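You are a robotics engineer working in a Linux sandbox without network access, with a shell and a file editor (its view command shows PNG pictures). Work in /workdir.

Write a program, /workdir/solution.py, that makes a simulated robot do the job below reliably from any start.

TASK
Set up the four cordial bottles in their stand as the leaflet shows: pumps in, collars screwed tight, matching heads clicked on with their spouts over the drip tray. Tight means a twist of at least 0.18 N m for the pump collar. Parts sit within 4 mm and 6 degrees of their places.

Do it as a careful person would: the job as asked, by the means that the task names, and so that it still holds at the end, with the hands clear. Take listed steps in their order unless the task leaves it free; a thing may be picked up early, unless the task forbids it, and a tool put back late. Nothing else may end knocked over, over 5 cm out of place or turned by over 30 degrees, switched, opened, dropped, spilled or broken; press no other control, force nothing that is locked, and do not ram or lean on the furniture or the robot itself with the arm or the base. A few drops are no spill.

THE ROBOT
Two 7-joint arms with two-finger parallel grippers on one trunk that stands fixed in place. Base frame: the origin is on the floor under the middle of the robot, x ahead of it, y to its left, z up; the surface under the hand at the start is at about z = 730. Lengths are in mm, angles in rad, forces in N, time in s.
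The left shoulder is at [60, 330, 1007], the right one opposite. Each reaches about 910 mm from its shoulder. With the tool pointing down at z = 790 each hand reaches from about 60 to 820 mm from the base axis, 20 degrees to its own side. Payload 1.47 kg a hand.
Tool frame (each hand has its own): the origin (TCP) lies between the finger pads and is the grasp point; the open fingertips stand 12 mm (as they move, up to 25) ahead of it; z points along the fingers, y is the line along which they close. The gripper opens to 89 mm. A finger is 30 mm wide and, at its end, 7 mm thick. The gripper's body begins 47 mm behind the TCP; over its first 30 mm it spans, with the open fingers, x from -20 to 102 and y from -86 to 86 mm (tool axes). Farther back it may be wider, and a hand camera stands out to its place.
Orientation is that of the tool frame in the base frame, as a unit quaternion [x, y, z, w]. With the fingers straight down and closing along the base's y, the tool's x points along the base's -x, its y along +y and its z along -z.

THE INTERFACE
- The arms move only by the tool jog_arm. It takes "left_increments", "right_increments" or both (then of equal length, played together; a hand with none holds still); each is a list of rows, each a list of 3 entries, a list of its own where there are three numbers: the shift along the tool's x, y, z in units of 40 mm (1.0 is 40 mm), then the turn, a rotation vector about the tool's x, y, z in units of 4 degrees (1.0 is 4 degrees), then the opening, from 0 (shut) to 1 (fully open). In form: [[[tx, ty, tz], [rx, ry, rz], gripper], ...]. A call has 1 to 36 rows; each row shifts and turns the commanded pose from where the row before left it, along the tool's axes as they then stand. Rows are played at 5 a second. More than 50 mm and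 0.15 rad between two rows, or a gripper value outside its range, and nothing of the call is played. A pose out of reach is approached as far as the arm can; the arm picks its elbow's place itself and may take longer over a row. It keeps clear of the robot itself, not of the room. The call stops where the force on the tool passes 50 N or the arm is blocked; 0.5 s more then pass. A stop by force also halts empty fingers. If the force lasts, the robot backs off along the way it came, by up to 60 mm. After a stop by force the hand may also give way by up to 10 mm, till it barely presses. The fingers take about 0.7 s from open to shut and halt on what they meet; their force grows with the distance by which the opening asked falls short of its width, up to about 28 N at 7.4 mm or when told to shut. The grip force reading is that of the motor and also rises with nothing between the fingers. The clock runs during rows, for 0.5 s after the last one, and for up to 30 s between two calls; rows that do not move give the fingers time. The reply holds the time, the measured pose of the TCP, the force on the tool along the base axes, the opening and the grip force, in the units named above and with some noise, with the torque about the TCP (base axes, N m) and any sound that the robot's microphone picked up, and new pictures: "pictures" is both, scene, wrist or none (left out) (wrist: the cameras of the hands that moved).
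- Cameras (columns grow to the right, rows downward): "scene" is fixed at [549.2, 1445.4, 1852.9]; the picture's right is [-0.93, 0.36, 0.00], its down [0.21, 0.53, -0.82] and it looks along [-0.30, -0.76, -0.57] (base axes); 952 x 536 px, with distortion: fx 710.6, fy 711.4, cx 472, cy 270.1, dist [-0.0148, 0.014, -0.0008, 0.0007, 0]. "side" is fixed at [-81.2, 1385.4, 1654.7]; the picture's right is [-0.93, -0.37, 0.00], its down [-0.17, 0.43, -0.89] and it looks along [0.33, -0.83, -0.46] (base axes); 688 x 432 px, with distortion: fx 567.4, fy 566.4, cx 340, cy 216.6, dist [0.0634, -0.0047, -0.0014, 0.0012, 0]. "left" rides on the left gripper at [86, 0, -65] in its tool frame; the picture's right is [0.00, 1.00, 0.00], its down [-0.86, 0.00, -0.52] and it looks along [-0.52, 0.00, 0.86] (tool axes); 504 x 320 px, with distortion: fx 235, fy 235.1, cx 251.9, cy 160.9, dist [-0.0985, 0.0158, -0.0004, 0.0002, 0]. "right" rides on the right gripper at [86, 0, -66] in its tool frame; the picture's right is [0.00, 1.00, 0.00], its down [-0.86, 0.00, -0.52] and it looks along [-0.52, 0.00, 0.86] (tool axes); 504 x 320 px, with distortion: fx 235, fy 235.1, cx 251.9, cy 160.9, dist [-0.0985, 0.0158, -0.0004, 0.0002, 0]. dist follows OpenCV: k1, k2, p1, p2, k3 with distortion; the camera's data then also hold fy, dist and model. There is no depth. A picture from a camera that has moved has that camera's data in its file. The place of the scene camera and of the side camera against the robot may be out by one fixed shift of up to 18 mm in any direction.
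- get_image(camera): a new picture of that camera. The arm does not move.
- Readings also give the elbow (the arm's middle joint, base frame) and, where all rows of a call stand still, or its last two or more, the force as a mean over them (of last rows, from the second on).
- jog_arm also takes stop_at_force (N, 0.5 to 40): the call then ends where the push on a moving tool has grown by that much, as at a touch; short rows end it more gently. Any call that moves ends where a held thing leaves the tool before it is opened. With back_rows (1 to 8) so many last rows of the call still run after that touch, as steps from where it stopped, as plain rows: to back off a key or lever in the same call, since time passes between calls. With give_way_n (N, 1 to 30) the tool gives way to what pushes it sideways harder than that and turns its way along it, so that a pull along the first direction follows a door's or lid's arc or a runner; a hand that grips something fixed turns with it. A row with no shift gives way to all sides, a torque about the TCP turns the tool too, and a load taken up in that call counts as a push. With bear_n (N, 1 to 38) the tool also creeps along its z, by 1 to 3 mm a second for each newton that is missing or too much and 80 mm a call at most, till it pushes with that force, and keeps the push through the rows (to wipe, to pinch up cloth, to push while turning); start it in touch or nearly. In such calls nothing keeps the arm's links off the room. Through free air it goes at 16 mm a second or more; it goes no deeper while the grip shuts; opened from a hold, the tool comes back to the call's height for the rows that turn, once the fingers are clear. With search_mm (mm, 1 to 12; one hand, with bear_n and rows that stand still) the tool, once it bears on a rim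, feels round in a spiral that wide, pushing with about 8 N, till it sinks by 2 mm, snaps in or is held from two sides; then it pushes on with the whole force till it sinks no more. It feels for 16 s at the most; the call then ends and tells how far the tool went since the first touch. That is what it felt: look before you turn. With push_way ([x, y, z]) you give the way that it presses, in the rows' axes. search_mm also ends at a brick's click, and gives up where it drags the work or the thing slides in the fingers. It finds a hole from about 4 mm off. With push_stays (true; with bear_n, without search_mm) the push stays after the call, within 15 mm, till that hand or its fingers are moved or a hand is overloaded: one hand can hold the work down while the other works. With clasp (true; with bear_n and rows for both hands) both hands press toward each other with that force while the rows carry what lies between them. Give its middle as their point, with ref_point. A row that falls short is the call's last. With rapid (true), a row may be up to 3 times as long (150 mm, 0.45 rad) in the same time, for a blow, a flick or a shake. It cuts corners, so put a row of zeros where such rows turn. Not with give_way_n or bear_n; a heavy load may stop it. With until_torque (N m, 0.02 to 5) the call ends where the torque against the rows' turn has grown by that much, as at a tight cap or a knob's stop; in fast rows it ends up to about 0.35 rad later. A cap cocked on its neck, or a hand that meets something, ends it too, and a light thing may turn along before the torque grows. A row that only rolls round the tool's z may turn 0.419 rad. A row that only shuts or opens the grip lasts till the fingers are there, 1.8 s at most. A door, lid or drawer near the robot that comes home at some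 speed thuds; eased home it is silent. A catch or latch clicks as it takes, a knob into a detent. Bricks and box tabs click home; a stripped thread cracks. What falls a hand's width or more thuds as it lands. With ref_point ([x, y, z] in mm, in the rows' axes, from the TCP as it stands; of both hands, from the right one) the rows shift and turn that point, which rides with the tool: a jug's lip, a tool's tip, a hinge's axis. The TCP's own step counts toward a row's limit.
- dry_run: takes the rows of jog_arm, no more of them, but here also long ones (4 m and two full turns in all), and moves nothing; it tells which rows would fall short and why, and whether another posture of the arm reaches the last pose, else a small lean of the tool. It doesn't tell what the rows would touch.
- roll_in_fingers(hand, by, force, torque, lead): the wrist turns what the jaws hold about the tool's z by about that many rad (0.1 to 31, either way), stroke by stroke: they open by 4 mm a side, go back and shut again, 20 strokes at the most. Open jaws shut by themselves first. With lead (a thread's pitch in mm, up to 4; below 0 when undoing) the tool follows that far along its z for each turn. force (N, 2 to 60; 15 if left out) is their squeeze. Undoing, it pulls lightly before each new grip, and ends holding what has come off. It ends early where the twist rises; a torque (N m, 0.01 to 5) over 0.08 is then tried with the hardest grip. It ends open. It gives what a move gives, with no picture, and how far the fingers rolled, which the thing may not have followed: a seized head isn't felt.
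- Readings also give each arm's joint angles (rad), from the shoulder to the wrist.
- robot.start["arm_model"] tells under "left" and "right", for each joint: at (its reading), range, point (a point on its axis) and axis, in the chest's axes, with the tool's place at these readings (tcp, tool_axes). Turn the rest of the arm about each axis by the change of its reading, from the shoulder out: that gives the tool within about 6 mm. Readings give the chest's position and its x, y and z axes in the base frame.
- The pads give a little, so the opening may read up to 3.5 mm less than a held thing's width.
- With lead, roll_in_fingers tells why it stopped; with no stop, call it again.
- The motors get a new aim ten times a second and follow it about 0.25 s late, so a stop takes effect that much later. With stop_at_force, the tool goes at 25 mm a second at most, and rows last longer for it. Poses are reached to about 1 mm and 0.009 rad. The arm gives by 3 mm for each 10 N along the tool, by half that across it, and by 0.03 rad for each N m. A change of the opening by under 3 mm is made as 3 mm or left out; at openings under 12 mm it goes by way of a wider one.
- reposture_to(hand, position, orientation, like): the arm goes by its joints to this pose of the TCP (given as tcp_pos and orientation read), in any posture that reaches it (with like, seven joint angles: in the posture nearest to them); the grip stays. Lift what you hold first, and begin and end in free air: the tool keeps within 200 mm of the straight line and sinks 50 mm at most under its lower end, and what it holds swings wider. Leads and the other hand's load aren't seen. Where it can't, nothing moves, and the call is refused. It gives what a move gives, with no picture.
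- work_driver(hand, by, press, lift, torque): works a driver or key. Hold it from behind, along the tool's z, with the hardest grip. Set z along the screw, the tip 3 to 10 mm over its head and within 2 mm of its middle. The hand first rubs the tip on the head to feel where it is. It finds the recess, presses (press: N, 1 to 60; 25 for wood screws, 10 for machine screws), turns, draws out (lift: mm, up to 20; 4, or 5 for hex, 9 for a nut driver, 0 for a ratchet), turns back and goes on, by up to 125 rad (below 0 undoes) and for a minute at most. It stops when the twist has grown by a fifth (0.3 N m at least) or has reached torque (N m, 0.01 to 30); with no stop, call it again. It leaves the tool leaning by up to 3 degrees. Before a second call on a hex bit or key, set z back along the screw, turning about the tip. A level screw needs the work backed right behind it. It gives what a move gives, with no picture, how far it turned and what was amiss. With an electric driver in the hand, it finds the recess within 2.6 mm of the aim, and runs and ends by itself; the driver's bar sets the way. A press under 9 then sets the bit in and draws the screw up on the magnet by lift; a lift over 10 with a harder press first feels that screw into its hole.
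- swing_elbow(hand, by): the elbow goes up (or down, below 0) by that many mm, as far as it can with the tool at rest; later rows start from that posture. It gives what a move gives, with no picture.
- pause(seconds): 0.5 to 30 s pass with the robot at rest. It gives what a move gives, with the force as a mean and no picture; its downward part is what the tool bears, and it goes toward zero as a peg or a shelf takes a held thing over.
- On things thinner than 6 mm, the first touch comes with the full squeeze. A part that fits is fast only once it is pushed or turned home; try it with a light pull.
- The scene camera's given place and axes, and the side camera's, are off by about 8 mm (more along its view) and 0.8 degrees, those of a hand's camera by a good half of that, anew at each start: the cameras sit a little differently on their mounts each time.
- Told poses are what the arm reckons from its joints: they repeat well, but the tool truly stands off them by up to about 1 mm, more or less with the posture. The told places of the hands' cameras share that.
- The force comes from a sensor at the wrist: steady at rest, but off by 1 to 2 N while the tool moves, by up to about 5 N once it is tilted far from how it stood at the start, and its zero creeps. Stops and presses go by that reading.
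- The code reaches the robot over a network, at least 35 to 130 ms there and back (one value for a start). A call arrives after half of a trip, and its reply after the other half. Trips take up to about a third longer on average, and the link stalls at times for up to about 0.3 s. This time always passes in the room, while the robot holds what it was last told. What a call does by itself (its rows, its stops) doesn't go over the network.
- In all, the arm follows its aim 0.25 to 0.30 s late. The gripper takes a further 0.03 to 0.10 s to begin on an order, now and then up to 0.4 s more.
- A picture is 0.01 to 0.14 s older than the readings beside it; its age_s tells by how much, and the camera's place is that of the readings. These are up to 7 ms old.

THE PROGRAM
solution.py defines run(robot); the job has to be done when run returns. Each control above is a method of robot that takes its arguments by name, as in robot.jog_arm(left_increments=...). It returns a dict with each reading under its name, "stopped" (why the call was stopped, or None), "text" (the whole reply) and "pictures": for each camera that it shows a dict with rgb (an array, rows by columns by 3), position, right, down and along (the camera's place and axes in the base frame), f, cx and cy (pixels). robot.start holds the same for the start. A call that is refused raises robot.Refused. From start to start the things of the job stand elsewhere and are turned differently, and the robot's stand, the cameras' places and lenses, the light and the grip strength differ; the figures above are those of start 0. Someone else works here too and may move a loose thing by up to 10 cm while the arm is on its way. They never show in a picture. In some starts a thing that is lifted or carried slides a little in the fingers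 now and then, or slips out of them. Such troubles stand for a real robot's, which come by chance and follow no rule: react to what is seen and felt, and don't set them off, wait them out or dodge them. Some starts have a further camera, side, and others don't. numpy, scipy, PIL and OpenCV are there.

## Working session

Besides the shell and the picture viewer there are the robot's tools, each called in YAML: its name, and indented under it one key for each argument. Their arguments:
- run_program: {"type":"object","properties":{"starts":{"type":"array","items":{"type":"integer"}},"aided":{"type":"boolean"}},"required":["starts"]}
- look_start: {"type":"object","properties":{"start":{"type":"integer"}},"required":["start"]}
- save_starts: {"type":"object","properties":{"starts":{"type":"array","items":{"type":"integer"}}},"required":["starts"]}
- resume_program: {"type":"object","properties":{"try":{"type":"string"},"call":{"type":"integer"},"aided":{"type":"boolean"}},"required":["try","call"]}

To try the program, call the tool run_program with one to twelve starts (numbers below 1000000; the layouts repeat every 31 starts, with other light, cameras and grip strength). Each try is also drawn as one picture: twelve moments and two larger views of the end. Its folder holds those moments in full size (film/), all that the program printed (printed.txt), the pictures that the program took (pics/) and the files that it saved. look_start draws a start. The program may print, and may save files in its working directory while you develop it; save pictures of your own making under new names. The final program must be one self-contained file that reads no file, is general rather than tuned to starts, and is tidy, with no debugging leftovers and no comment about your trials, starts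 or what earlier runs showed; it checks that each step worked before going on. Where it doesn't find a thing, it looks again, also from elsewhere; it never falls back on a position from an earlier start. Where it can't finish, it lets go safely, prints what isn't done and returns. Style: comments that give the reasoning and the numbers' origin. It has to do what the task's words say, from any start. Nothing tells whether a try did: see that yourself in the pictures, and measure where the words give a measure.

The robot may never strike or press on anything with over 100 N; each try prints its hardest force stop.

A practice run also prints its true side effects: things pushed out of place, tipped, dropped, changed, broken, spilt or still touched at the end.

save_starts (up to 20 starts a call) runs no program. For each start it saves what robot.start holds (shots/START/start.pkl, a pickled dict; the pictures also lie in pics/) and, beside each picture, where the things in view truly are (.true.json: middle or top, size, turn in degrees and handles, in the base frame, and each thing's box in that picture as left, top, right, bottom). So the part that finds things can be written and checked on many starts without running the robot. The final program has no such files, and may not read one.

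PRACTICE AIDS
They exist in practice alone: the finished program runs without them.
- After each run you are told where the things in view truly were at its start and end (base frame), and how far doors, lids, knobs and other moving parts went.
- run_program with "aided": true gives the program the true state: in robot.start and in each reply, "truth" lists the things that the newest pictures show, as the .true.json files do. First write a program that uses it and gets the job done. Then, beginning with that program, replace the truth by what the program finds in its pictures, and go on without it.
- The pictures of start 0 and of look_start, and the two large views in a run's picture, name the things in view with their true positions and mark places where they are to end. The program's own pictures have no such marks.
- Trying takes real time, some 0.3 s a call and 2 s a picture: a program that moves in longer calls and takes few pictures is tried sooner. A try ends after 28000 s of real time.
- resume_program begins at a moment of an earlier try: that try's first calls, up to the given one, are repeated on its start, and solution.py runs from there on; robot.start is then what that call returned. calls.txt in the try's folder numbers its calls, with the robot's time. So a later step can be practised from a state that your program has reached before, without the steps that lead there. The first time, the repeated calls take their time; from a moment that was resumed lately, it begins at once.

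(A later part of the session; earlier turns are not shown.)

```bash
cd /workdir; cat > summ.py <<'E'
import pickle,json,glob
import numpy as np
for s in range(31):
    d=pickle.load(open(f'shots/{s}/start.pkl','rb'))
    T={}
    for f in glob.glob(f'shots/{s}/pics/*.true.json'):
        for t in json.load(open(f))['things']:
            T[(t['name'],tuple(t['centre']))]=t
    print('==',s,'L',d['left_tcp_pos'],'R',d['right_tcp_pos'],'chest',d['chest position'],list(d['pictures']), d['pictures']['scene']['position'], d['pictures']['left']['rgb'].shape, d['pictures']['left']['f'])
    for n in ['bottle stand','cordial bottle','pump','pump collar','pump head']:
        print('  ',n,[tuple(int(x) for x in t['centre'])+(int(t['yaw']),)+((('T',t['tilt'])) if t['tilt'] else ()) for k,t in T.items() if k[0]==n], set(tuple(t['size']) for k,t in T.items() if k[0]==n))
    o=[k for k in T if k[0] not in ['bottle stand','cordial bottle','pump','pump collar','pump head']]
    if o: print(o)
E
python3 summ.py
```

```text
== 0 L [390.8, -23.4, 1098.7] R [395.5, -367.0, 1057.5] chest [0.1, 0.1, 1006.9] ['scene', 'right', 'left', 'side'] [ 549.2 1445.4 1852.9] (320, 504, 3) 235.0
   bottle stand [(488, -45, 758, -13)] {(290.0, 135.0, 56.0)}
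   cordial bottle [(527, 360, 807, -141), (432, 285, 807, -170), (508, 177, 807, 94), (400, 176, 807, -80)] {(52.0, 52.0, 142.0)}
   pump [(583, -250, 825, -92), (581, -312, 825, -92), (580, -374, 825, -92), (578, -436, 825, -92)] {(26.0, 26.0, 162.0)}
   pump collar [(628, -334, 744, 82, 'T', 15), (519, -362, 745, -86), (439, -192, 744, 173, 'T', 15), (462, -445, 745, -17)] {(36.0, 36.0, 19.0)}
   pump head [(429, -353, 748, -159), (369, -481, 748, -56), (356, -255, 748, 105)] {(26.0, 71.0, 25.0)}
== 1 L [388.6, 45.8, 1084.7] R [404.1, -326.7, 1059.9] chest [0.0, -0.1, 1007.2] ['scene', 'right', 'left', 'side'] [ 762.5  626.  1873.2] (320, 504, 3) 235.0
   bottle stand [(563, -51, 758, -16)] {(290.0, 135.0, 56.0)}
   cordial bottle [(629, 335, 807, -74), (501, 324, 807, 83), (531, 193, 807, 143), (443, 222, 807, 64)] {(52.0, 52.0, 142.0)}
   pump [(700, -237, 825, -90), (700, -299, 825, -90), (700, -361, 825, -90), (700, -423, 825, -90)] {(26.0, 26.0, 162.0)}
   pump collar [(628, -210, 745, -70), (571, -348, 745, -83), (426, -292, 743, 86, 'T', 11), (675, -480, 743, 77, 'T', 13)] {(36.0, 36.0, 19.0)}
   pump head [(502, -297, 748, -90), (482, -483, 748, -2), (601, -283, 748, -73)] {(26.0, 71.0, 25.0)}
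== 2 L [433.5, 161.7, 1029.0] R [347.6, -180.2, 1120.7] chest [-0.0, 0.1, 1006.8] ['scene', 'right', 'left', 'side'] [ 901.3  928.4 1659.6] (320, 504, 3) 235.0
   bottle stand [(529, 97, 758, -177)] {(290.0, 135.0, 56.0)}
   cordial bottle [(601, 491, 807, -90), (397, 314, 807, -144), (579, 400, 807, -171), (481, 436, 807, 30)] {(52.0, 52.0, 142.0)}
   pump [(650, -87, 825, -90), (650, -149, 825, -90), (650, -211, 825, -90), (650, -273, 825, -90)] {(26.0, 26.0, 162.0)}
   pump collar [(438, -13, 739, 95), (605, -112, 745, -93), (569, -45, 745, -41), (591, -323, 745, 1, 'T', 18)] {(36.0, 36.0, 19.0)}
   pump head [(475, -149, 748, -136), (491, -305, 748, 81), (378, -34, 742, -8)] {(26.0, 71.0, 25.0)}
== 3 L [386.1, 64.0, 1077.5] R [472.7, -412.6, 1022.9] chest [0.1, 0.0, 1007.0] ['scene', 'right', 'left', 'side'] [ 789.1 1135.5 2041.6] (320, 504, 3) 235.0
   bottle stand [(620, -19, 758, -94)] {(290.0, 135.0, 56.0)}
   cordial bottle [(645, 342, 807, -93), (438, 314, 807, 59), (566, 209, 807, -128), (470, 224, 807, -120)] {(52.0, 52.0, 142.0)}
   pump [(700, -237, 825, -90), (700, -299, 825, -90), (700, -361, 825, -90), (700, -423, 825, -90)] {(26.0, 26.0, 162.0)}
   pump collar [(559, -218, 745, -90), (454, -363, 745, -129), (446, -180, 743, -125, 'T', 11), (732, -483, 743, -175, 'T', 11)] {(36.0, 36.0, 19.0)}
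   pump head [(648, -254, 748, 157), (422, -511, 742, 65, 'T', 180), (533, -431, 748, -46)] {(26.0, 71.0, 25.0)}
== 4 L [429.4, 171.7, 1043.5] R [412.4, -209.2, 1028.1] chest [-0.0, -0.0, 1007.0] ['scene', 'right', 'left', 'side'] [ 802.7  793.8 1846.7] (320, 504, 3) 235.0
   bottle stand [(597, 137, 758, -86)] {(290.0, 135.0, 56.0)}
   cordial bottle [(589, 485, 807, 179), (497, 478, 807, -48), (621, 341, 807, 121), (483, 381, 807, 87)] {(52.0, 52.0, 142.0)}
   pump [(689, -89, 825, -92), (686, -151, 825, -92), (683, -213, 825, -92), (681, -275, 825, -92)] {(26.0, 26.0, 162.0)}
   pump collar [(600, -91, 745, 86), (571, -155, 745, -126), (571, -241, 745, 26), (585, -330, 743, 23, 'T', 12)] {(36.0, 36.0, 19.0)}
   pump head [(428, -122, 748, -101), (492, -303, 752, -176, 'T', 18), (471, -51, 748, -166)] {(26.0, 71.0, 25.0)}
== 5 L [450.3, 106.7, 1010.4] R [402.1, -229.5, 1055.9] chest [-0.1, 0.1, 1007.1] ['scene', 'right', 'left', 'side'] [ 685.2 1098.3 1757.1] (320, 504, 3) 235.0
   bottle stand [(633, 128, 758, -94)] {(290.0, 135.0, 56.0)}
   cordial bottle [(622, 487, 807, 94), (503, 366, 807, 71), (610, 349, 807, -45), (445, 445, 807, -92)] {(52.0, 52.0, 142.0)}
   pump [(700, -93, 825, -89), (701, -155, 825, -89), (702, -216, 825, -89), (703, -278, 825, -89)] {(26.0, 26.0, 162.0)}
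   pump collar [(506, -96, 745, -4), (601, -153, 745, -89), (602, -221, 745, -89), (592, -302, 745, -67)] {(36.0, 36.0, 19.0)}
   pump head [(493, -151, 748, 97), (473, -323, 748, 48), (468, 0, 742, -137)] {(26.0, 71.0, 25.0)}
== 6 L [486.7, 102.3, 1011.4] R [575.8, -322.0, 1012.4] chest [0.0, 0.1, 1007.1] ['scene', 'right', 'left', 'side'] [ 613.2 1186.9 1616.6] (320, 504, 3) 235.0
   bottle stand [(521, 111, 758, -173)] {(290.0, 135.0, 56.0)}
   cordial bottle [(591, 417, 807, -134), (453, 494, 807, -118), (576, 294, 807, -41), (454, 405, 807, 95)] {(52.0, 52.0, 142.0)}
   pump [(650, -137, 825, -90), (650, -199, 825, -90), (650, -261, 825, -90), (650, -323, 825, -90)] {(26.0, 26.0, 162.0)}
   pump collar [(447, -79, 743, -126, 'T', 12), (703, -223, 743, -44, 'T', 11), (596, -265, 745, -5), (657, -383, 743, -27, 'T', 11)] {(36.0, 36.0, 19.0)}
   pump head [(515, -226, 748, -176), (514, -333, 748, -116), (452, -131, 748, -90)] {(26.0, 71.0, 25.0)}
== 7 L [435.2, 159.3, 1044.8] R [410.8, -213.3, 1052.8] chest [0.1, 0.1, 1006.9] ['scene', 'right', 'left', 'side'] [ 720.7  789.2 1909.8] (320, 504, 3) 235.0
   bottle stand [(586, 208, 758, 173)] {(290.0, 135.0, 56.0)}
   cordial bottle [(629, 555, 807, -116), (425, 378, 805, 149, 'T', 11), (614, 430, 807, -58), (482, 483, 807, -98)] {(52.0, 52.0, 142.0)}
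   pump [(688, -90, 825, -90), (689, -152, 825, -90), (689, -214, 825, -90), (689, -276, 825, -90)] {(26.0, 26.0, 162.0)}
   pump collar [(497, -165, 745, 32), (616, -158, 745, 101), (637, -88, 745, 81), (441, -281, 745, 73)] {(36.0, 36.0, 19.0)}
   pump head [(473, -12, 742, -95), (519, -321, 743, -124, 'T', 30), (457, -85, 748, 47)] {(26.0, 71.0, 25.0)}
== 8 L [381.9, 87.9, 1095.9] R [409.8, -342.0, 1050.0] chest [-0.1, -0.1, 1007.0] ['scene', 'right', 'left', 'side'] [ 583.7  537.3 1993.9] (320, 504, 3) 235.0
   bottle stand [(508, 86, 758, -97)] {(290.0, 135.0, 56.0)}
   cordial bottle [(530, 486, 807, -45), (536, 345, 807, -96), (350, 441, 807, -63), (363, 279, 807, 64)] {(52.0, 52.0, 142.0)}
   pump [(600, -137, 825, -90), (600, -199, 825, -90), (600, -261, 825, -90), (600, -323, 825, -90)] {(26.0, 26.0, 162.0)}
   pump collar [(332, -310, 744, 171, 'T', 14), (533, -178, 745, 75), (469, -226, 745, 136), (495, -357, 745, 85)] {(36.0, 36.0, 19.0)}
   pump head [(349, -81, 742, -85), (418, -333, 748, -113), (390, -158, 748, -15)] {(26.0, 71.0, 25.0)}
== 9 L [462.7, 12.8, 1075.4] R [356.4, -294.5, 1112.2] chest [0.1, -0.0, 1006.9] ['scene', 'right', 'left', 'side'] [ 361.  1166.6 1792.2] (320, 504, 3) 235.0
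   bottle stand [(524, 28, 758, -87)] {(290.0, 135.0, 56.0)}
   cordial bottle [(499, 349, 807, 122), (381, 365, 807, -60), (395, 127, 756, -82, 'T', 90), (484, 264, 807, 146)] {(52.0, 52.0, 142.0)}
   pump [(600, -187, 825, -90), (600, -249, 825, -90), (600, -311, 825, -90), (600, -373, 825, -90)] {(26.0, 26.0, 162.0)}
   pump collar [(415, -364, 745, -103), (507, -171, 745, -150), (336, -364, 744, -123, 'T', 17), (452, -424, 744, -166, 'T', 17)] {(36.0, 36.0, 19.0)}
   pump head [(379, -221, 748, -172), (554, -362, 748, 174), (393, -133, 748, -136)] {(26.0, 71.0, 25.0)}
== 10 L [384.4, 74.9, 1072.3] R [458.4, -335.1, 1015.0] chest [0.0, 0.1, 1007.0] ['scene', 'right', 'left', 'side'] [ 891.6 1016.5 2072.3] (320, 504, 3) 235.0
   bottle stand [(642, 35, 758, -84)] {(290.0, 135.0, 56.0)}
   cordial bottle [(449, 440, 807, -7), (529, 433, 807, -130), (614, 273, 807, -89), (455, 306, 807, -157)] {(52.0, 52.0, 142.0)}
   pump [(700, -187, 825, -90), (700, -249, 825, -90), (700, -311, 825, -90), (700, -373, 825, -90)] {(26.0, 26.0, 162.0)}
   pump collar [(755, -318, 743, 64, 'T', 11), (656, -188, 745, 92), (627, -354, 745, -169), (584, -426, 744, 177, 'T', 15)] {(36.0, 36.0, 19.0)}
   pump head [(499, -265, 748, 141), (442, -413, 748, -96), (425, -204, 742, -9)] {(26.0, 71.0, 25.0)}
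== 11 L [428.0, 174.9, 1019.8] R [407.5, -218.6, 1090.3] chest [-0.0, -0.2, 1007.1] ['scene', 'right', 'left', 'side'] [ 172.  1540.2 1523.1] (320, 504, 3) 235.0
   bottle stand [(512, 130, 758, -90)] {(290.0, 135.0, 56.0)}
   cordial bottle [(503, 488, 807, -107), (397, 554, 807, 92), (484, 346, 807, 121), (360, 386, 807, 110)] {(52.0, 52.0, 142.0)}
   pump [(600, -87, 825, -90), (600, -149, 825, -90), (600, -211, 825, -90), (600, -273, 825, -90)] {(26.0, 26.0, 162.0)}
   pump collar [(369, -11, 739, 160), (532, -95, 745, 168), (485, -183, 745, -156), (457, -325, 744, -87, 'T', 16)] {(36.0, 36.0, 19.0)}
   pump head [(402, -147, 748, -90), (541, -325, 742, -106), (453, -89, 748, -84)] {(26.0, 71.0, 25.0)}
== 12 L [453.4, 91.7, 1031.3] R [449.6, -267.6, 1029.3] chest [-0.0, 0.1, 1006.9] ['scene', 'right', 'left', 'side'] [ 779.2  796.9 1654.6] (320, 504, 3) 235.0
   bottle stand [(440, 121, 758, 171)] {(290.0, 135.0, 56.0)}
   cordial bottle [(470, 440, 807, -120), (302, 357, 807, -62), (343, 479, 807, 129), (473, 327, 807, -91)] {(52.0, 52.0, 142.0)}
   pump [(550, -137, 825, -90), (550, -199, 825, -90), (550, -261, 825, -90), (550, -323, 825, -90)] {(26.0, 26.0, 162.0)}
   pump collar [(449, -203, 745, -91), (277, -161, 743, 120, 'T', 12), (486, -264, 745, -93), (432, -348, 745, 58)] {(36.0, 36.0, 19.0)}
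   pump head [(369, -176, 748, 101), (353, -374, 748, 19), (342, -261, 748, -69)] {(26.0, 71.0, 25.0)}
== 13 L [421.5, 190.8, 1041.6] R [414.3, -207.2, 1042.2] chest [0.3, 0.1, 1007.1] ['scene', 'right', 'left', 'side'] [ 820.8 1169.7 2010. ] (320, 504, 3) 235.0
   bottle stand [(481, 126, 758, -88)] {(290.0, 135.0, 56.0)}
   cordial bottle [(520, 446, 807, -64), (462, 530, 807, 83), (551, 329, 807, 129), (371, 346, 807, -52)] {(52.0, 52.0, 142.0)}
   pump [(600, -87, 825, -90), (600, -149, 825, -90), (600, -211, 825, -90), (600, -273, 825, -90)] {(26.0, 26.0, 162.0)}
   pump collar [(654, -150, 743, 48, 'T', 11), (349, -222, 745, 141), (414, -248, 745, 2), (549, -291, 745, -93)] {(36.0, 36.0, 19.0)}
   pump head [(487, -193, 748, -160), (345, -312, 748, -90), (405, -90, 748, 81)] {(26.0, 71.0, 25.0)}
== 14 L [390.0, 34.9, 1064.3] R [399.7, -233.3, 1034.7] chest [-0.2, -0.1, 1007.1] ['scene', 'right', 'left', 'side'] [ -15.9    6.7 1470.2] (320, 504, 3) 235.0
   bottle stand [(478, 28, 758, 15)] {(290.0, 135.0, 56.0)}
   cordial bottle [(519, 300, 807, -168), (446, 442, 807, 10), (425, 149, 756, 57, 'T', 90), (366, 384, 807, 20)] {(52.0, 52.0, 142.0)}
   pump [(600, -187, 825, -90), (600, -249, 825, -90), (600, -311, 825, -90), (600, -373, 825, -90)] {(26.0, 26.0, 162.0)}
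   pump collar [(500, -178, 745, -90), (332, -186, 743, 53, 'T', 14), (399, -120, 739, -100), (500, -382, 745, -90)] {(36.0, 36.0, 19.0)}
   pump head [(402, -247, 748, -90), (373, -413, 748, 5), (548, -254, 748, -172)] {(26.0, 71.0, 25.0)}
== 15 L [357.1, 160.5, 1088.7] R [428.7, -172.8, 1071.3] chest [-0.1, 0.1, 1007.0] ['scene', 'right', 'left', 'side'] [ 832.4 1140.7 1496.8] (320, 504, 3) 235.0
   bottle stand [(527, 99, 758, 168)] {(290.0, 135.0, 56.0)}
   cordial bottle [(491, 416, 807, -139), (435, 554, 807, -94), (555, 317, 807, -111), (588, 401, 807, 12)] {(52.0, 52.0, 142.0)}
   pump [(655, -92, 825, -90), (655, -154, 825, -90), (655, -216, 825, -90), (655, -278, 825, -90)] {(26.0, 26.0, 162.0)}
   pump collar [(525, -70, 745, 94), (587, -69, 745, -160), (579, -265, 745, 104), (508, -288, 745, -177)] {(36.0, 36.0, 19.0)}
   pump head [(503, -187, 748, 137), (418, -288, 748, -46), (439, -77, 748, 17)] {(26.0, 71.0, 25.0)}
== 16 L [461.6, 27.3, 1025.4] R [447.1, -459.4, 1056.1] chest [0.1, 0.0, 1007.0] ['scene', 'right', 'left', 'side'] [-1.5400e+01 -1.3000e+00  1.4704e+03] (320, 504, 3) 235.0
   bottle stand [(430, 34, 758, -90)] {(290.0, 135.0, 56.0)}
   cordial bottle [(304, 433, 807, -113), (501, 316, 807, 86), (462, 420, 807, -116), (304, 264, 807, 131)] {(52.0, 52.0, 142.0)}
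   pump [(550, -187, 825, -90), (550, -249, 825, -90), (550, -311, 825, -90), (550, -373, 825, -90)] {(26.0, 26.0, 162.0)}
   pump collar [(601, -338, 743, -54, 'T', 12), (385, -166, 745, 117), (450, -314, 745, -90), (522, -433, 743, 140, 'T', 12)] {(36.0, 36.0, 19.0)}
   pump head [(502, -327, 748, 3), (304, -423, 748, -11), (506, -162, 748, 178)] {(26.0, 71.0, 25.0)}
== 17 L [381.7, 90.7, 1062.0] R [414.3, -206.6, 1046.5] chest [-0.0, -0.1, 1007.0] ['scene', 'right', 'left', 'side'] [ 874.1  -33.1 1969.4] (320, 504, 3) 235.0
   bottle stand [(640, 75, 758, -174)] {(290.0, 135.0, 56.0)}
   cordial bottle [(664, 421, 807, -43), (592, 503, 807, -11), (653, 315, 807, -35), (507, 330, 807, 13)] {(52.0, 52.0, 142.0)}
   pump [(752, -119, 825, -95), (747, -180, 825, -95), (741, -242, 825, -95), (735, -304, 825, -95)] {(26.0, 26.0, 162.0)}
   pump collar [(694, -232, 745, -111), (682, -145, 745, 111), (594, -217, 745, -93), (599, -291, 745, 96)] {(36.0, 36.0, 19.0)}
   pump head [(550, -160, 748, -95), (505, -302, 748, 96), (510, -94, 748, 168)] {(26.0, 71.0, 25.0)}
== 18 L [534.2, 26.2, 1021.9] R [456.8, -365.9, 1067.4] chest [0.1, 0.2, 1007.0] ['scene', 'right', 'left', 'side'] [ 663.2  -10.2 1998.6] (320, 504, 3) 235.0
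   bottle stand [(516, 30, 758, -89)] {(290.0, 135.0, 56.0)}
   cordial bottle [(326, 305, 805, 52, 'T', 11), (347, 398, 807, 168), (533, 245, 807, 156), (491, 331, 807, 18)] {(52.0, 52.0, 142.0)}
   pump [(585, -217, 825, -92), (582, -279, 825, -92), (580, -341, 825, -92), (577, -403, 825, -92)] {(26.0, 26.0, 162.0)}
   pump collar [(485, -204, 745, -92), (492, -267, 745, -35), (480, -340, 745, -92), (471, -400, 745, -69)] {(36.0, 36.0, 19.0)}
   pump head [(344, -96, 742, -176), (319, -406, 748, -102), (388, -203, 748, -92)] {(26.0, 71.0, 25.0)}
== 19 L [443.1, 134.0, 1059.4] R [426.5, -320.9, 1035.6] chest [-0.1, -0.1, 1006.9] ['scene', 'right', 'left', 'side'] [ 308.5 1436.6 1507.6] (320, 504, 3) 235.0
   bottle stand [(469, 78, 758, -89)] {(290.0, 135.0, 56.0)}
   cordial bottle [(403, 504, 807, 85), (396, 406, 807, -14), (359, 317, 807, 1), (505, 397, 807, 88)] {(52.0, 52.0, 142.0)}
   pump [(600, -137, 825, -90), (600, -199, 825, -90), (600, -261, 825, -90), (600, -323, 825, -90)] {(26.0, 26.0, 162.0)}
   pump collar [(536, -142, 745, -23), (460, -141, 745, 132), (517, -261, 745, 109), (549, -322, 745, 178)] {(36.0, 36.0, 19.0)}
   pump head [(366, -219, 748, 83), (329, -341, 742, 178), (380, -121, 748, 123)] {(26.0, 71.0, 25.0)}
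== 20 L [388.6, 48.5, 1062.7] R [376.1, -269.4, 1105.4] chest [-0.1, 0.1, 1007.1] ['scene', 'right', 'left', 'side'] [ 307.4 1400.3 1542.5] (320, 504, 3) 235.0
   bottle stand [(502, 26, 758, -92)] {(290.0, 135.0, 56.0)}
   cordial bottle [(510, 343, 807, -167), (384, 432, 807, -156), (512, 238, 807, 135), (395, 312, 807, 76)] {(52.0, 52.0, 142.0)}
   pump [(595, -211, 825, -88), (597, -273, 825, -88), (599, -335, 825, -88), (601, -397, 825, -88)] {(26.0, 26.0, 162.0)}
   pump collar [(499, -334, 745, 140), (497, -273, 745, -88), (348, -349, 745, -40), (521, -395, 745, 12)] {(36.0, 36.0, 19.0)}
   pump head [(357, -120, 742, -115), (403, -408, 748, -88), (414, -222, 748, 120)] {(26.0, 71.0, 25.0)}
== 21 L [453.9, 89.1, 1046.6] R [362.3, -287.2, 1106.7] chest [-0.2, 0.0, 1007.0] ['scene', 'right', 'left', 'side'] [ 592.6 1219.4 1685.7] (320, 504, 3) 235.0
   bottle stand [(641, 38, 758, -93)] {(290.0, 135.0, 56.0)}
   cordial bottle [(494, 126, 756, -106, 'T', 90), (538, 398, 807, 165), (583, 270, 807, -178), (639, 359, 807, -151)] {(52.0, 52.0, 142.0)}
   pump [(750, -187, 825, -90), (750, -249, 825, -90), (750, -311, 825, -90), (750, -373, 825, -90)] {(26.0, 26.0, 162.0)}
   pump collar [(653, -158, 745, 22), (674, -298, 745, -153), (477, -164, 743, 138, 'T', 12), (629, -402, 745, 106)] {(36.0, 36.0, 19.0)}
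   pump head [(489, -225, 748, -99), (534, -394, 748, 44), (668, -230, 748, 65)] {(26.0, 71.0, 25.0)}
== 22 L [429.1, 173.1, 1050.7] R [427.7, -285.1, 1022.8] chest [0.0, 0.0, 1007.1] ['scene', 'right', 'left', 'side'] [ 631.9 1340.8 2055.9] (320, 504, 3) 235.0
   bottle stand [(567, 121, 758, -170)] {(290.0, 135.0, 56.0)}
   cordial bottle [(638, 406, 807, -117), (459, 471, 807, 29), (554, 289, 807, -70), (464, 343, 807, -107)] {(52.0, 52.0, 142.0)}
   pump [(700, -137, 825, -90), (700, -199, 825, -90), (700, -261, 825, -90), (700, -323, 825, -90)] {(26.0, 26.0, 162.0)}
   pump collar [(652, -131, 745, 167), (585, -191, 745, 103), (600, -264, 745, -90), (433, -324, 744, -3, 'T', 15)] {(36.0, 36.0, 19.0)}
   pump head [(502, -197, 748, -90), (559, -396, 742, -60, 'T', 180), (548, -120, 748, -152)] {(26.0, 71.0, 25.0)}
== 23 L [425.6, 181.3, 1030.1] R [416.6, -201.1, 1086.0] chest [0.0, -0.1, 1007.0] ['scene', 'right', 'left', 'side'] [ -13.9   24.9 1475.7] (320, 504, 3) 235.0
   bottle stand [(561, 130, 758, -86)] {(290.0, 135.0, 56.0)}
   cordial bottle [(597, 541, 807, -53), (416, 543, 807, -75), (573, 424, 807, -5), (519, 331, 807, 32)] {(52.0, 52.0, 142.0)}
   pump [(650, -87, 825, -90), (650, -149, 825, -90), (650, -211, 825, -90), (650, -273, 825, -90)] {(26.0, 26.0, 162.0)}
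   pump collar [(562, -56, 745, -173), (587, -144, 745, 41), (550, -214, 745, -90), (557, -272, 745, 110)] {(36.0, 36.0, 19.0)}
   pump head [(447, -110, 748, -82), (465, -304, 748, 51), (407, -26, 742, -100)] {(26.0, 71.0, 25.0)}
== 24 L [462.9, -1.5, 1096.7] R [462.4, -372.7, 1036.6] chest [0.1, -0.0, 1007.1] ['scene', 'right', 'left', 'side'] [ -17.7    3.6 1468.1] (320, 504, 3) 235.0
   bottle stand [(438, 52, 758, -175)] {(290.0, 135.0, 56.0)}
   cordial bottle [(367, 400, 807, -92), (416, 286, 807, -40), (500, 288, 807, -87), (305, 214, 807, 39)] {(52.0, 52.0, 142.0)}
   pump [(550, -187, 825, -90), (550, -249, 825, -90), (550, -311, 825, -90), (550, -373, 825, -90)] {(26.0, 26.0, 162.0)}
   pump collar [(438, -278, 745, 7), (362, -136, 744, 154, 'T', 18), (500, -310, 745, -177), (423, -425, 744, -27, 'T', 17)] {(36.0, 36.0, 19.0)}
   pump head [(366, -248, 748, 149), (296, -414, 748, -82), (286, -150, 742, -11)] {(26.0, 71.0, 25.0)}
== 25 L [439.1, 145.4, 1047.0] R [374.1, -272.8, 1101.4] chest [0.0, -0.0, 1007.2] ['scene', 'right', 'left', 'side'] [ 743.   -12.9 1983.7] (320, 504, 3) 235.0
   bottle stand [(589, 83, 758, -95)] {(290.0, 135.0, 56.0)}
   cordial bottle [(592, 409, 807, 145), (447, 354, 807, -70), (587, 317, 807, -111), (402, 268, 807, 114)] {(52.0, 52.0, 142.0)}
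   pump [(650, -137, 825, -90), (650, -199, 825, -90), (650, -261, 825, -90), (650, -323, 825, -90)] {(26.0, 26.0, 162.0)}
   pump collar [(380, -161, 743, 73, 'T', 13), (461, -70, 739, -28), (604, -140, 745, -178), (587, -375, 744, -1, 'T', 16)] {(36.0, 36.0, 19.0)}
   pump head [(466, -196, 748, 170), (427, -361, 742, 147), (408, -240, 748, 168)] {(26.0, 71.0, 25.0)}
== 26 L [419.5, 195.4, 1057.8] R [400.7, -230.7, 1062.9] chest [0.0, 0.1, 1006.9] ['scene', 'right', 'left', 'side'] [ 381.4 1564.1 1942.4] (320, 504, 3) 235.0
   bottle stand [(441, 125, 758, -91)] {(290.0, 135.0, 56.0)}
   cordial bottle [(441, 544, 807, 108), (319, 526, 807, 49), (458, 403, 807, 61), (303, 339, 807, 17)] {(52.0, 52.0, 142.0)}
   pump [(550, -87, 825, -90), (550, -149, 825, -90), (550, -211, 825, -90), (550, -273, 825, -90)] {(26.0, 26.0, 162.0)}
   pump collar [(283, -98, 744, -103, 'T', 15), (439, -68, 745, 160), (476, -214, 745, 97), (484, -303, 745, -25)] {(36.0, 36.0, 19.0)}
   pump head [(352, -147, 748, -90), (275, -291, 742, -169), (289, 14, 742, 107, 'T', 180)] {(26.0, 71.0, 25.0)}
== 27 L [462.0, 28.2, 1105.9] R [370.8, -277.0, 1073.8] chest [0.3, 0.2, 1006.9] ['scene', 'right', 'left', 'side'] [ 473.1 1154.6 1651. ] (320, 504, 3) 235.0
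   bottle stand [(479, 34, 758, -90)] {(290.0, 135.0, 56.0)}
   cordial bottle [(478, 391, 807, -91), (396, 350, 807, -50), (488, 255, 807, 141), (312, 257, 807, -133)] {(52.0, 52.0, 142.0)}
   pump [(550, -187, 825, -90), (550, -249, 825, -90), (550, -311, 825, -90), (550, -373, 825, -90)] {(26.0, 26.0, 162.0)}
   pump collar [(470, -154, 745, -138), (486, -233, 745, 55), (475, -336, 745, -112), (518, -432, 743, -24, 'T', 12)] {(36.0, 36.0, 19.0)}
   pump head [(287, -106, 742, 161), (323, -419, 748, 47), (315, -190, 748, 54)] {(26.0, 71.0, 25.0)}
== 28 L [461.8, 32.8, 1012.4] R [450.5, -413.1, 1091.4] chest [0.3, -0.2, 1007.1] ['scene', 'right', 'left', 'side'] [ -15.8   -2.8 1470. ] (320, 504, 3) 235.0
   bottle stand [(422, 5, 758, 17)] {(290.0, 135.0, 56.0)}
   cordial bottle [(304, 260, 807, -174), (420, 353, 807, 107), (293, 344, 807, 78), (429, 210, 807, -136)] {(52.0, 52.0, 142.0)}
   pump [(550, -237, 825, -90), (550, -299, 825, -90), (550, -361, 825, -90), (550, -423, 825, -90)] {(26.0, 26.0, 162.0)}
   pump collar [(282, -280, 744, 82, 'T', 14), (483, -310, 745, 59), (600, -373, 743, 163, 'T', 13), (434, -459, 745, 23)] {(36.0, 36.0, 19.0)}
   pump head [(403, -298, 748, -88), (280, -485, 742, 4), (464, -384, 748, -84)] {(26.0, 71.0, 25.0)}
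== 29 L [378.5, 101.9, 1088.5] R [408.7, -217.3, 1058.1] chest [0.1, -0.1, 1007.1] ['scene', 'right', 'left', 'side'] [ 907.2  816.3 1741.2] (320, 504, 3) 235.0
   bottle stand [(645, 91, 758, -91)] {(290.0, 135.0, 56.0)}
   cordial bottle [(625, 335, 807, -47), (565, 435, 807, 30), (450, 433, 807, -88), (491, 309, 807, -25)] {(52.0, 52.0, 142.0)}
   pump [(700, -137, 825, -90), (700, -199, 825, -90), (700, -261, 825, -90), (700, -323, 825, -90)] {(26.0, 26.0, 162.0)}
   pump collar [(488, -133, 745, -151), (749, -231, 743, 9, 'T', 13), (637, -306, 745, 34), (637, -374, 744, -99, 'T', 18)] {(36.0, 36.0, 19.0)}
   pump head [(497, -48, 742, -145), (549, -362, 748, 74), (435, -91, 742, -4)] {(26.0, 71.0, 25.0)}
== 30 L [386.4, 63.2, 1090.3] R [425.9, -335.2, 1035.0] chest [-0.1, -0.2, 1007.1] ['scene', 'right', 'left', 'side'] [ 808.4 -589.4 1637.2] (320, 504, 3) 235.0
   bottle stand [(459, -22, 758, 9)] {(290.0, 135.0, 56.0)}
   cordial bottle [(523, 448, 807, -30), (461, 261, 807, 26), (379, 389, 807, -1), (350, 243, 807, 107)] {(52.0, 52.0, 142.0)}
   pump [(600, -187, 825, -90), (600, -249, 825, -90), (600, -311, 825, -90), (600, -373, 825, -90)] {(26.0, 26.0, 162.0)}
   pump collar [(456, -305, 745, 115), (486, -240, 745, -124), (527, -324, 745, 110), (520, -418, 745, -17)] {(36.0, 36.0, 19.0)}
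   pump head [(383, -252, 748, -124), (402, -379, 748, -90), (358, -156, 748, 120)] {(26.0, 71.0, 25.0)}
```

```bash
cd /workdir; mkdir -p v; cat > mont.py <<'E'
import sys,cv2,numpy as np
def mont(files,out,cols=2,scale=1.0,labels=None):
    ims=[]
    for i,f in enumerate(files):
        im=cv2.imread(f) if isinstance(f,str) else f
        im=cv2.resize(im,None,fx=scale,fy=scale,interpolation=cv2.INTER_CUBIC)
        cv2.putText(im,labels[i] if labels else (f[-28:] if isinstance(f,str) else str(i)),(3,14),0,0.45,(0,255,255),1)
        ims.append(im)
    h=max(i.shape[0] for i in ims);w=max(i.shape[1] for i in ims)
    rows=(len(ims)+cols-1)//cols
    M=np.zeros((rows*h,cols*w,3),np.uint8)
    for k,im in enumerate(ims):
        M[k//cols*h:k//cols*h+im.shape[0],k%cols*w:k%cols*w+im.shape[1]]=im
    cv2.imwrite(out,M)
if __name__=='__main__':
    mont(sys.argv[4:],sys.argv[1],int(sys.argv[2]),float(sys.argv[3]))
E
python3 mont.py v/a.png 2 1 shots/{14,16,17,9}/pics/000_scene.png
```

```text
(no output)
```

View /workdir/v/a.png

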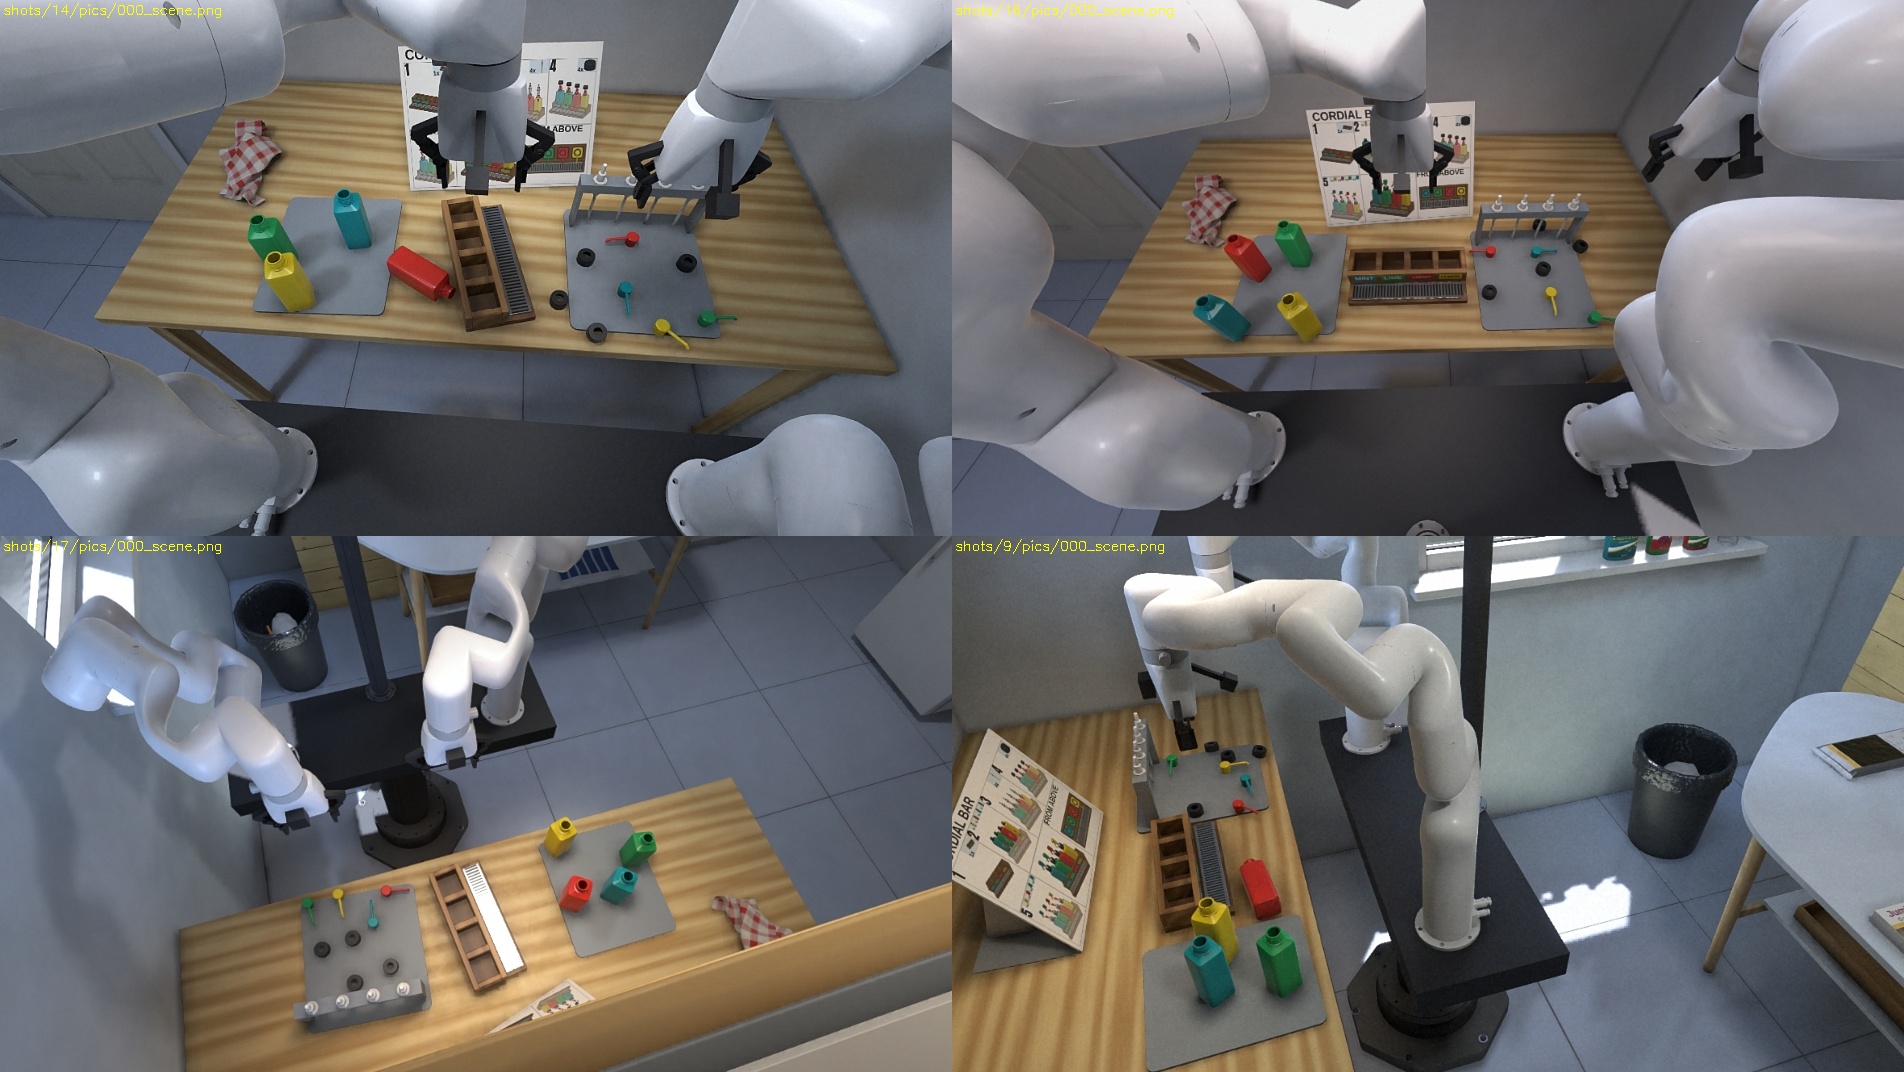

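```bash
cd /workdir; cat > base.py <<'E'
import numpy as np, cv2, pickle, time
from scipy.spatial.transform import Rotation as Rot

DOWN = np.array([[-1.,0,0],[0,1,0],[0,0,-1]])
CAM_T = np.array([86.,0,-65.5])
def rz(a): return Rot.from_euler('z',a,degrees=True).as_matrix()
def ry(a): return Rot.from_euler('y',a,degrees=True).as_matrix()
def rx(a): return Rot.from_euler('x',a,degrees=True).as_matrix()
def tool(yaw=0,pitch=0):
    "pitch>0: fingers lean forward (away from the camera side)"
    return rz(yaw)@ry(-pitch)@DOWN

class Arm:
    def __init__(s,robot,side,st):
        s.r=robot;s.side=side;s.st=st
        s.g=s.st['r'][side+'_gripper_width']/89
        s.sync()
    def sync(s):
        s.p=s.pos();s.R=s.rot()
    def pos(s): return np.array(s.st['r'][s.side+'_tcp_pos'],float)
    def rot(s): return Rot.from_quat(s.st['r'][s.side+'_orientation']).as_matrix()
    def force(s): return np.array(s.st['r'][s.side+'_force'],float)
    def width(s): return s.st['r'][s.side+'_gripper_width']
    def rows(s,p,R,g,step=40,ang=8,p0=None,R0=None):
        p0=s.p if p0 is None else p0; R0=s.R if R0 is None else R0
        rv=Rot.from_matrix(R0.T@R).as_rotvec()
        n=max(1,int(np.ceil(np.linalg.norm(p-p0)/step)),int(np.ceil(np.degrees(np.linalg.norm(rv))/ang)))
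        out=[]
        for i in range(n):
            Ri=R0@Rot.from_rotvec(rv*i/n).as_matrix()
            out.append([list(map(float,Ri.T@(p-p0)/n/40)),list(map(float,np.degrees(rv)/n/4)),float(g)])
        return out
    def go(s,p=None,R=None,w=None,step=40,ang=8,hold=0,quiet=False,**kw):
        p=s.p if p is None else np.array(p,float); R=s.R if R is None else R
        if w is not None: s.g=min(1,max(0,w/89))
        rows=s.rows(p,R,s.g,step,ang)+[[[0,0,0],[0,0,0],float(s.g)]]*hold
        while rows:
            r=s.r.jog_arm(**{s.side+'_increments':rows[:36]},**kw); rows=rows[36:]
            s.st['r']=r
            if r['stopped']: break
        s.p=p;s.R=R
        if not quiet:
            print(s.side,'t',r['time'],'go',np.round(p,1),'err',np.round(s.pos()-p,1),np.round(np.degrees(Rot.from_matrix(s.rot()@R.T).as_rotvec()),2),'F',r[s.side+'_force'],'T',r[s.side+'_ft_torque'],'w',s.width(),r[s.side+'_gripper_force'],'stop',r['stopped'],extra(r))
        if r['stopped'] or 'bear_n' in kw or 'give_way_n' in kw: s.sync()
        return r
    def grip(s,w,**kw): return s.go(w=w,**kw)
    def repost(s,p,R,**kw):
        r=s.r.reposture_to(hand=s.side,position=list(map(float,p)),orientation=list(map(float,Rot.from_matrix(R).as_quat())),**kw)
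        s.st['r']=r;s.p=np.array(p,float);s.R=R
        print(s.side,'repost',np.round(s.pos()-p,1),r[s.side+'_joint angles'])
    def cam_at(s,target,dist,R):
        "put the camera dist from target, looking at it"
        along=R@np.array([-0.518,0,0.8555])
        return s.go(np.array(target)-along*dist-R@CAM_T,R)
    def pic(s,name=None):
        r=s.r.get_image(camera=s.side)
        P=r['pictures'][s.side]
        if name:
            P=dict(P);P['tcp']=s.pos();P['R']=s.rot();P['truth']=r.get('truth');P['w']=s.width()
            pickle.dump(P,open(name+'.pkl','wb'))
        return P
def extra(r):
    return [l for l in r['text'].split('\n') if not l.startswith(('left_','right_','chest','time'))]
E
cat base.py > solution.py; cat >> solution.py <<'E'
def run(robot):
    st={'r':robot.start}
    print(robot.start.keys()); print(robot.start.get('truth'))
    L=Arm(robot,'left',st);R=Arm(robot,'right',st)
    r=L.go([430,-150,1050],tool(0,20)); print(r['text']); print(r.keys())
    L.pic('leaf0')
    L.go([560,-150,1020],tool(0,20));L.pic('leaf1')
    L.go([450,-30,1050],tool(0,0))
    L.cam_at([488,-45,770],230,tool(77,0));L.pic('stand0')
    L.cam_at([488,-45,770],200,tool(77,-31));L.pic('stand1')
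    L.go([450,200,1050],tool(0,0))
    L.cam_at([508,177,878],150,tool(0,0));L.pic('bot0')
    R.cam_at([580,-340,880],180,tool(0,0));R.pic('rack0')
    R.cam_at([580,-340,850],200,tool(0,35));R.pic('rack1')
    R.go([450,-360,950],tool(0,0))
    R.cam_at([429,-353,750],140,tool(0,0));R.pic('head0')
    R.cam_at([462,-445,750],140,tool(0,0));R.pic('col0')
    r=robot.get_image(camera='scene');print(r['text'])
E
```

```text
(no output)
```

run_program:
  starts: [0]
  aided: true

```text
start 0: the program ran to its end; ended at 24 s after 22 calls; force stops 0; side effects: none; picture: runs/003_start0/film.png
truly, at the start (base frame, mm): bottle stand middle [488.0, -45.0, 758.0], turned -13.0 degrees; cordial bottle middle [527.0, 360.0, 807.0], turned -141.0 degrees; pump middle [583.0, -250.0, 825.0], turned -92.0 degrees; cordial bottle middle [432.0, 285.0, 807.0], turned -170.0 degrees; pump middle [581.0, -312.0, 825.0], turned -92.0 degrees; cordial bottle middle [508.0, 177.0, 807.0], turned 94.0 degrees; pump middle [580.0, -374.0, 825.0], turned -92.0 degrees; cordial bottle middle [400.0, 176.0, 807.0], turned -80.0 degrees; pump middle [578.0, -436.0, 825.0], turned -92.0 degrees; pump collar middle [628.0, -334.0, 744.0], turned 82.0 degrees; pump head middle [429.0, -353.0, 748.0], turned -159.0 degrees; pump collar middle [519.0, -362.0, 745.0], turned -86.0 degrees; pump head middle [369.0, -481.0, 748.0], turned -56.0 degrees; pump collar middle [439.0, -192.0, 744.0], turned 173.0 degrees; pump head middle [356.0, -255.0, 748.0], turned 105.0 degrees; pump collar middle [462.0, -445.0, 745.0], turned -17.0 degrees
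truly, at the end (base frame, mm): bottle stand middle [488.0, -45.0, 758.0], turned -13.0 degrees; cordial bottle middle [527.0, 360.0, 807.0], turned -141.0 degrees; pump middle [583.0, -250.0, 825.0], turned -92.0 degrees; cordial bottle middle [432.0, 285.0, 807.0], turned -170.0 degrees; pump middle [581.0, -312.0, 825.0], turned -92.0 degrees; cordial bottle middle [508.0, 177.0, 807.0], turned 94.0 degrees; pump middle [580.0, -374.0, 825.0], turned -92.0 degrees; cordial bottle middle [400.0, 176.0, 807.0], turned -80.0 degrees; pump middle [578.0, -436.0, 825.0], turned -92.0 degrees; pump collar middle [628.0, -334.0, 744.0], turned 82.0 degrees; pump head middle [429.0, -353.0, 748.0], turned -159.0 degrees; pump collar middle [519.0, -362.0, 745.0], turned -86.0 degrees; pump head middle [369.0, -481.0, 748.0], turned -56.0 degrees; pump collar middle [439.0, -192.0, 744.0], turned 173.0 degrees; pump head middle [356.0, -255.0, 748.0], turned 105.0 degrees; pump collar middle [462.0, -445.0, 745.0], turned -17.0 degrees
ight_force', 'right_ft_torque', 'right_gripper_width', 'right_gripper_force', 'right_joint angles', 'right_elbow', "left joints allow a turn about the tool's z of", 'chest position', 'chest axes', 'truth', 'pictures'])
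left t 3.6 go [ 560. -150. 1020.] err [0.  0.  0.6] [ 0.09 -0.04  0.13] F [-0.2, 0.4, -0.1] T [-0.05, -0.04, -0.01] w 88.7 0.1 stop None ["left joints allow a turn about the tool's z of: [0.873, -5.585]"]
left t 6.1 go [ 450.  -30. 1050.] err [-0.2 -0.5 -0.6] [ 0.23 -0.11  0.  ] F [-0.1, 0.2, 0.1] T [-0.02, -0.02, 0.0] w 88.7 0.0 stop None ["left joints allow a turn about the tool's z of: [0.698, -5.411]"]
left t 8.8 go [480.5 -77.3 901.3] err [ 0.8 -0.  -1.1] [-0.21  0.27  0.09] F [-0.2, 0.0, -0.1] T [0.01, -0.03, 0.01] w 88.7 0.0 stop None ["left joints allow a turn about the tool's z of: [2.618, -4.538]"]
left t 10.4 go [496.8  -6.7 869.6] err [ 0.6  0.2 -0.9] [ 0.03 -0.09  0.21] F [0.1, 0.1, 0.3] T [-0.01, 0.02, -0.02] w 88.7 0.1 stop None ["left joints allow a turn about the tool's z of: [2.443, -4.887]"]
left t 13.2 go [ 450.  200. 1050.] err [ 0.1  0.7 -1.3] [ 0.   -0.23 -0.23] F [-0.3, 0.3, -0.1] T [-0.05, -0.04, -0.01] w 88.7 0.1 stop None ["left joints allow a turn about the tool's z of: [0.175, -6.283]"]
left t 15.4 go [516.3 177.  940.8] err [ 0.5 -0.2 -0. ] [ 0.11 -0.11 -0.11] F [-0.1, 0.3, 0.0] T [-0.04, 0.0, 0.0] w 88.7 0.1 stop None ["left joints allow a turn about the tool's z of: [0.175, -5.76]"]
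right t 17.7 go [ 572.8 -340.   968.5] err [-0.4  0.3 -0.6] [0.11 0.   0.  ] F [0.1, -0.1, -0.2] T [-0.01, 0.02, -0.01] w 88.7 0.0 stop None ["right joints allow a turn about the tool's z of: [0.524, -6.109]"]
right t 19.3 go [ 505.  -340.   926.4] err [-1.1 -0.7  0.9] [ 0.07 -0.06 -0.22] F [0.4, -0.3, 0.0] T [0.06, 0.1, -0.01] w 88.7 0.1 stop None ["right joints allow a turn about the tool's z of: [0.873, -6.283]"]
right t 21.0 go [ 450. -360.  950.] err [-0.9 -0.3  0.2] [-0.11  0.34 -0.11] F [0.4, -0.3, 0.0] T [0.06, 0.07, -0.02] w 88.7 0.0 stop None ["right joints allow a turn about the tool's z of: [0.873, -6.109]"]
right t 22.4 go [ 442.5 -353.   804.3] err [-0.8  0.   0.2] [0.   0.46 0.  ] F [0.5, -0.5, 0.0] T [0.06, 0.09, 0.0] w 88.7 0.0 stop None ["right joints allow a turn about the tool's z of: [0.698, -6.109]"]
right t 23.6 go [ 475.5 -445.   804.3] err [-0.5  0.2 -0.3] [0.   0.34 0.  ] F [0.4, 0.0, 0.1] T [-0.01, 0.04, -0.01] w 88.7 0.1 stop None ["right joints allow a turn about the tool's z of: [0.873, -5.76]"]
taken
```

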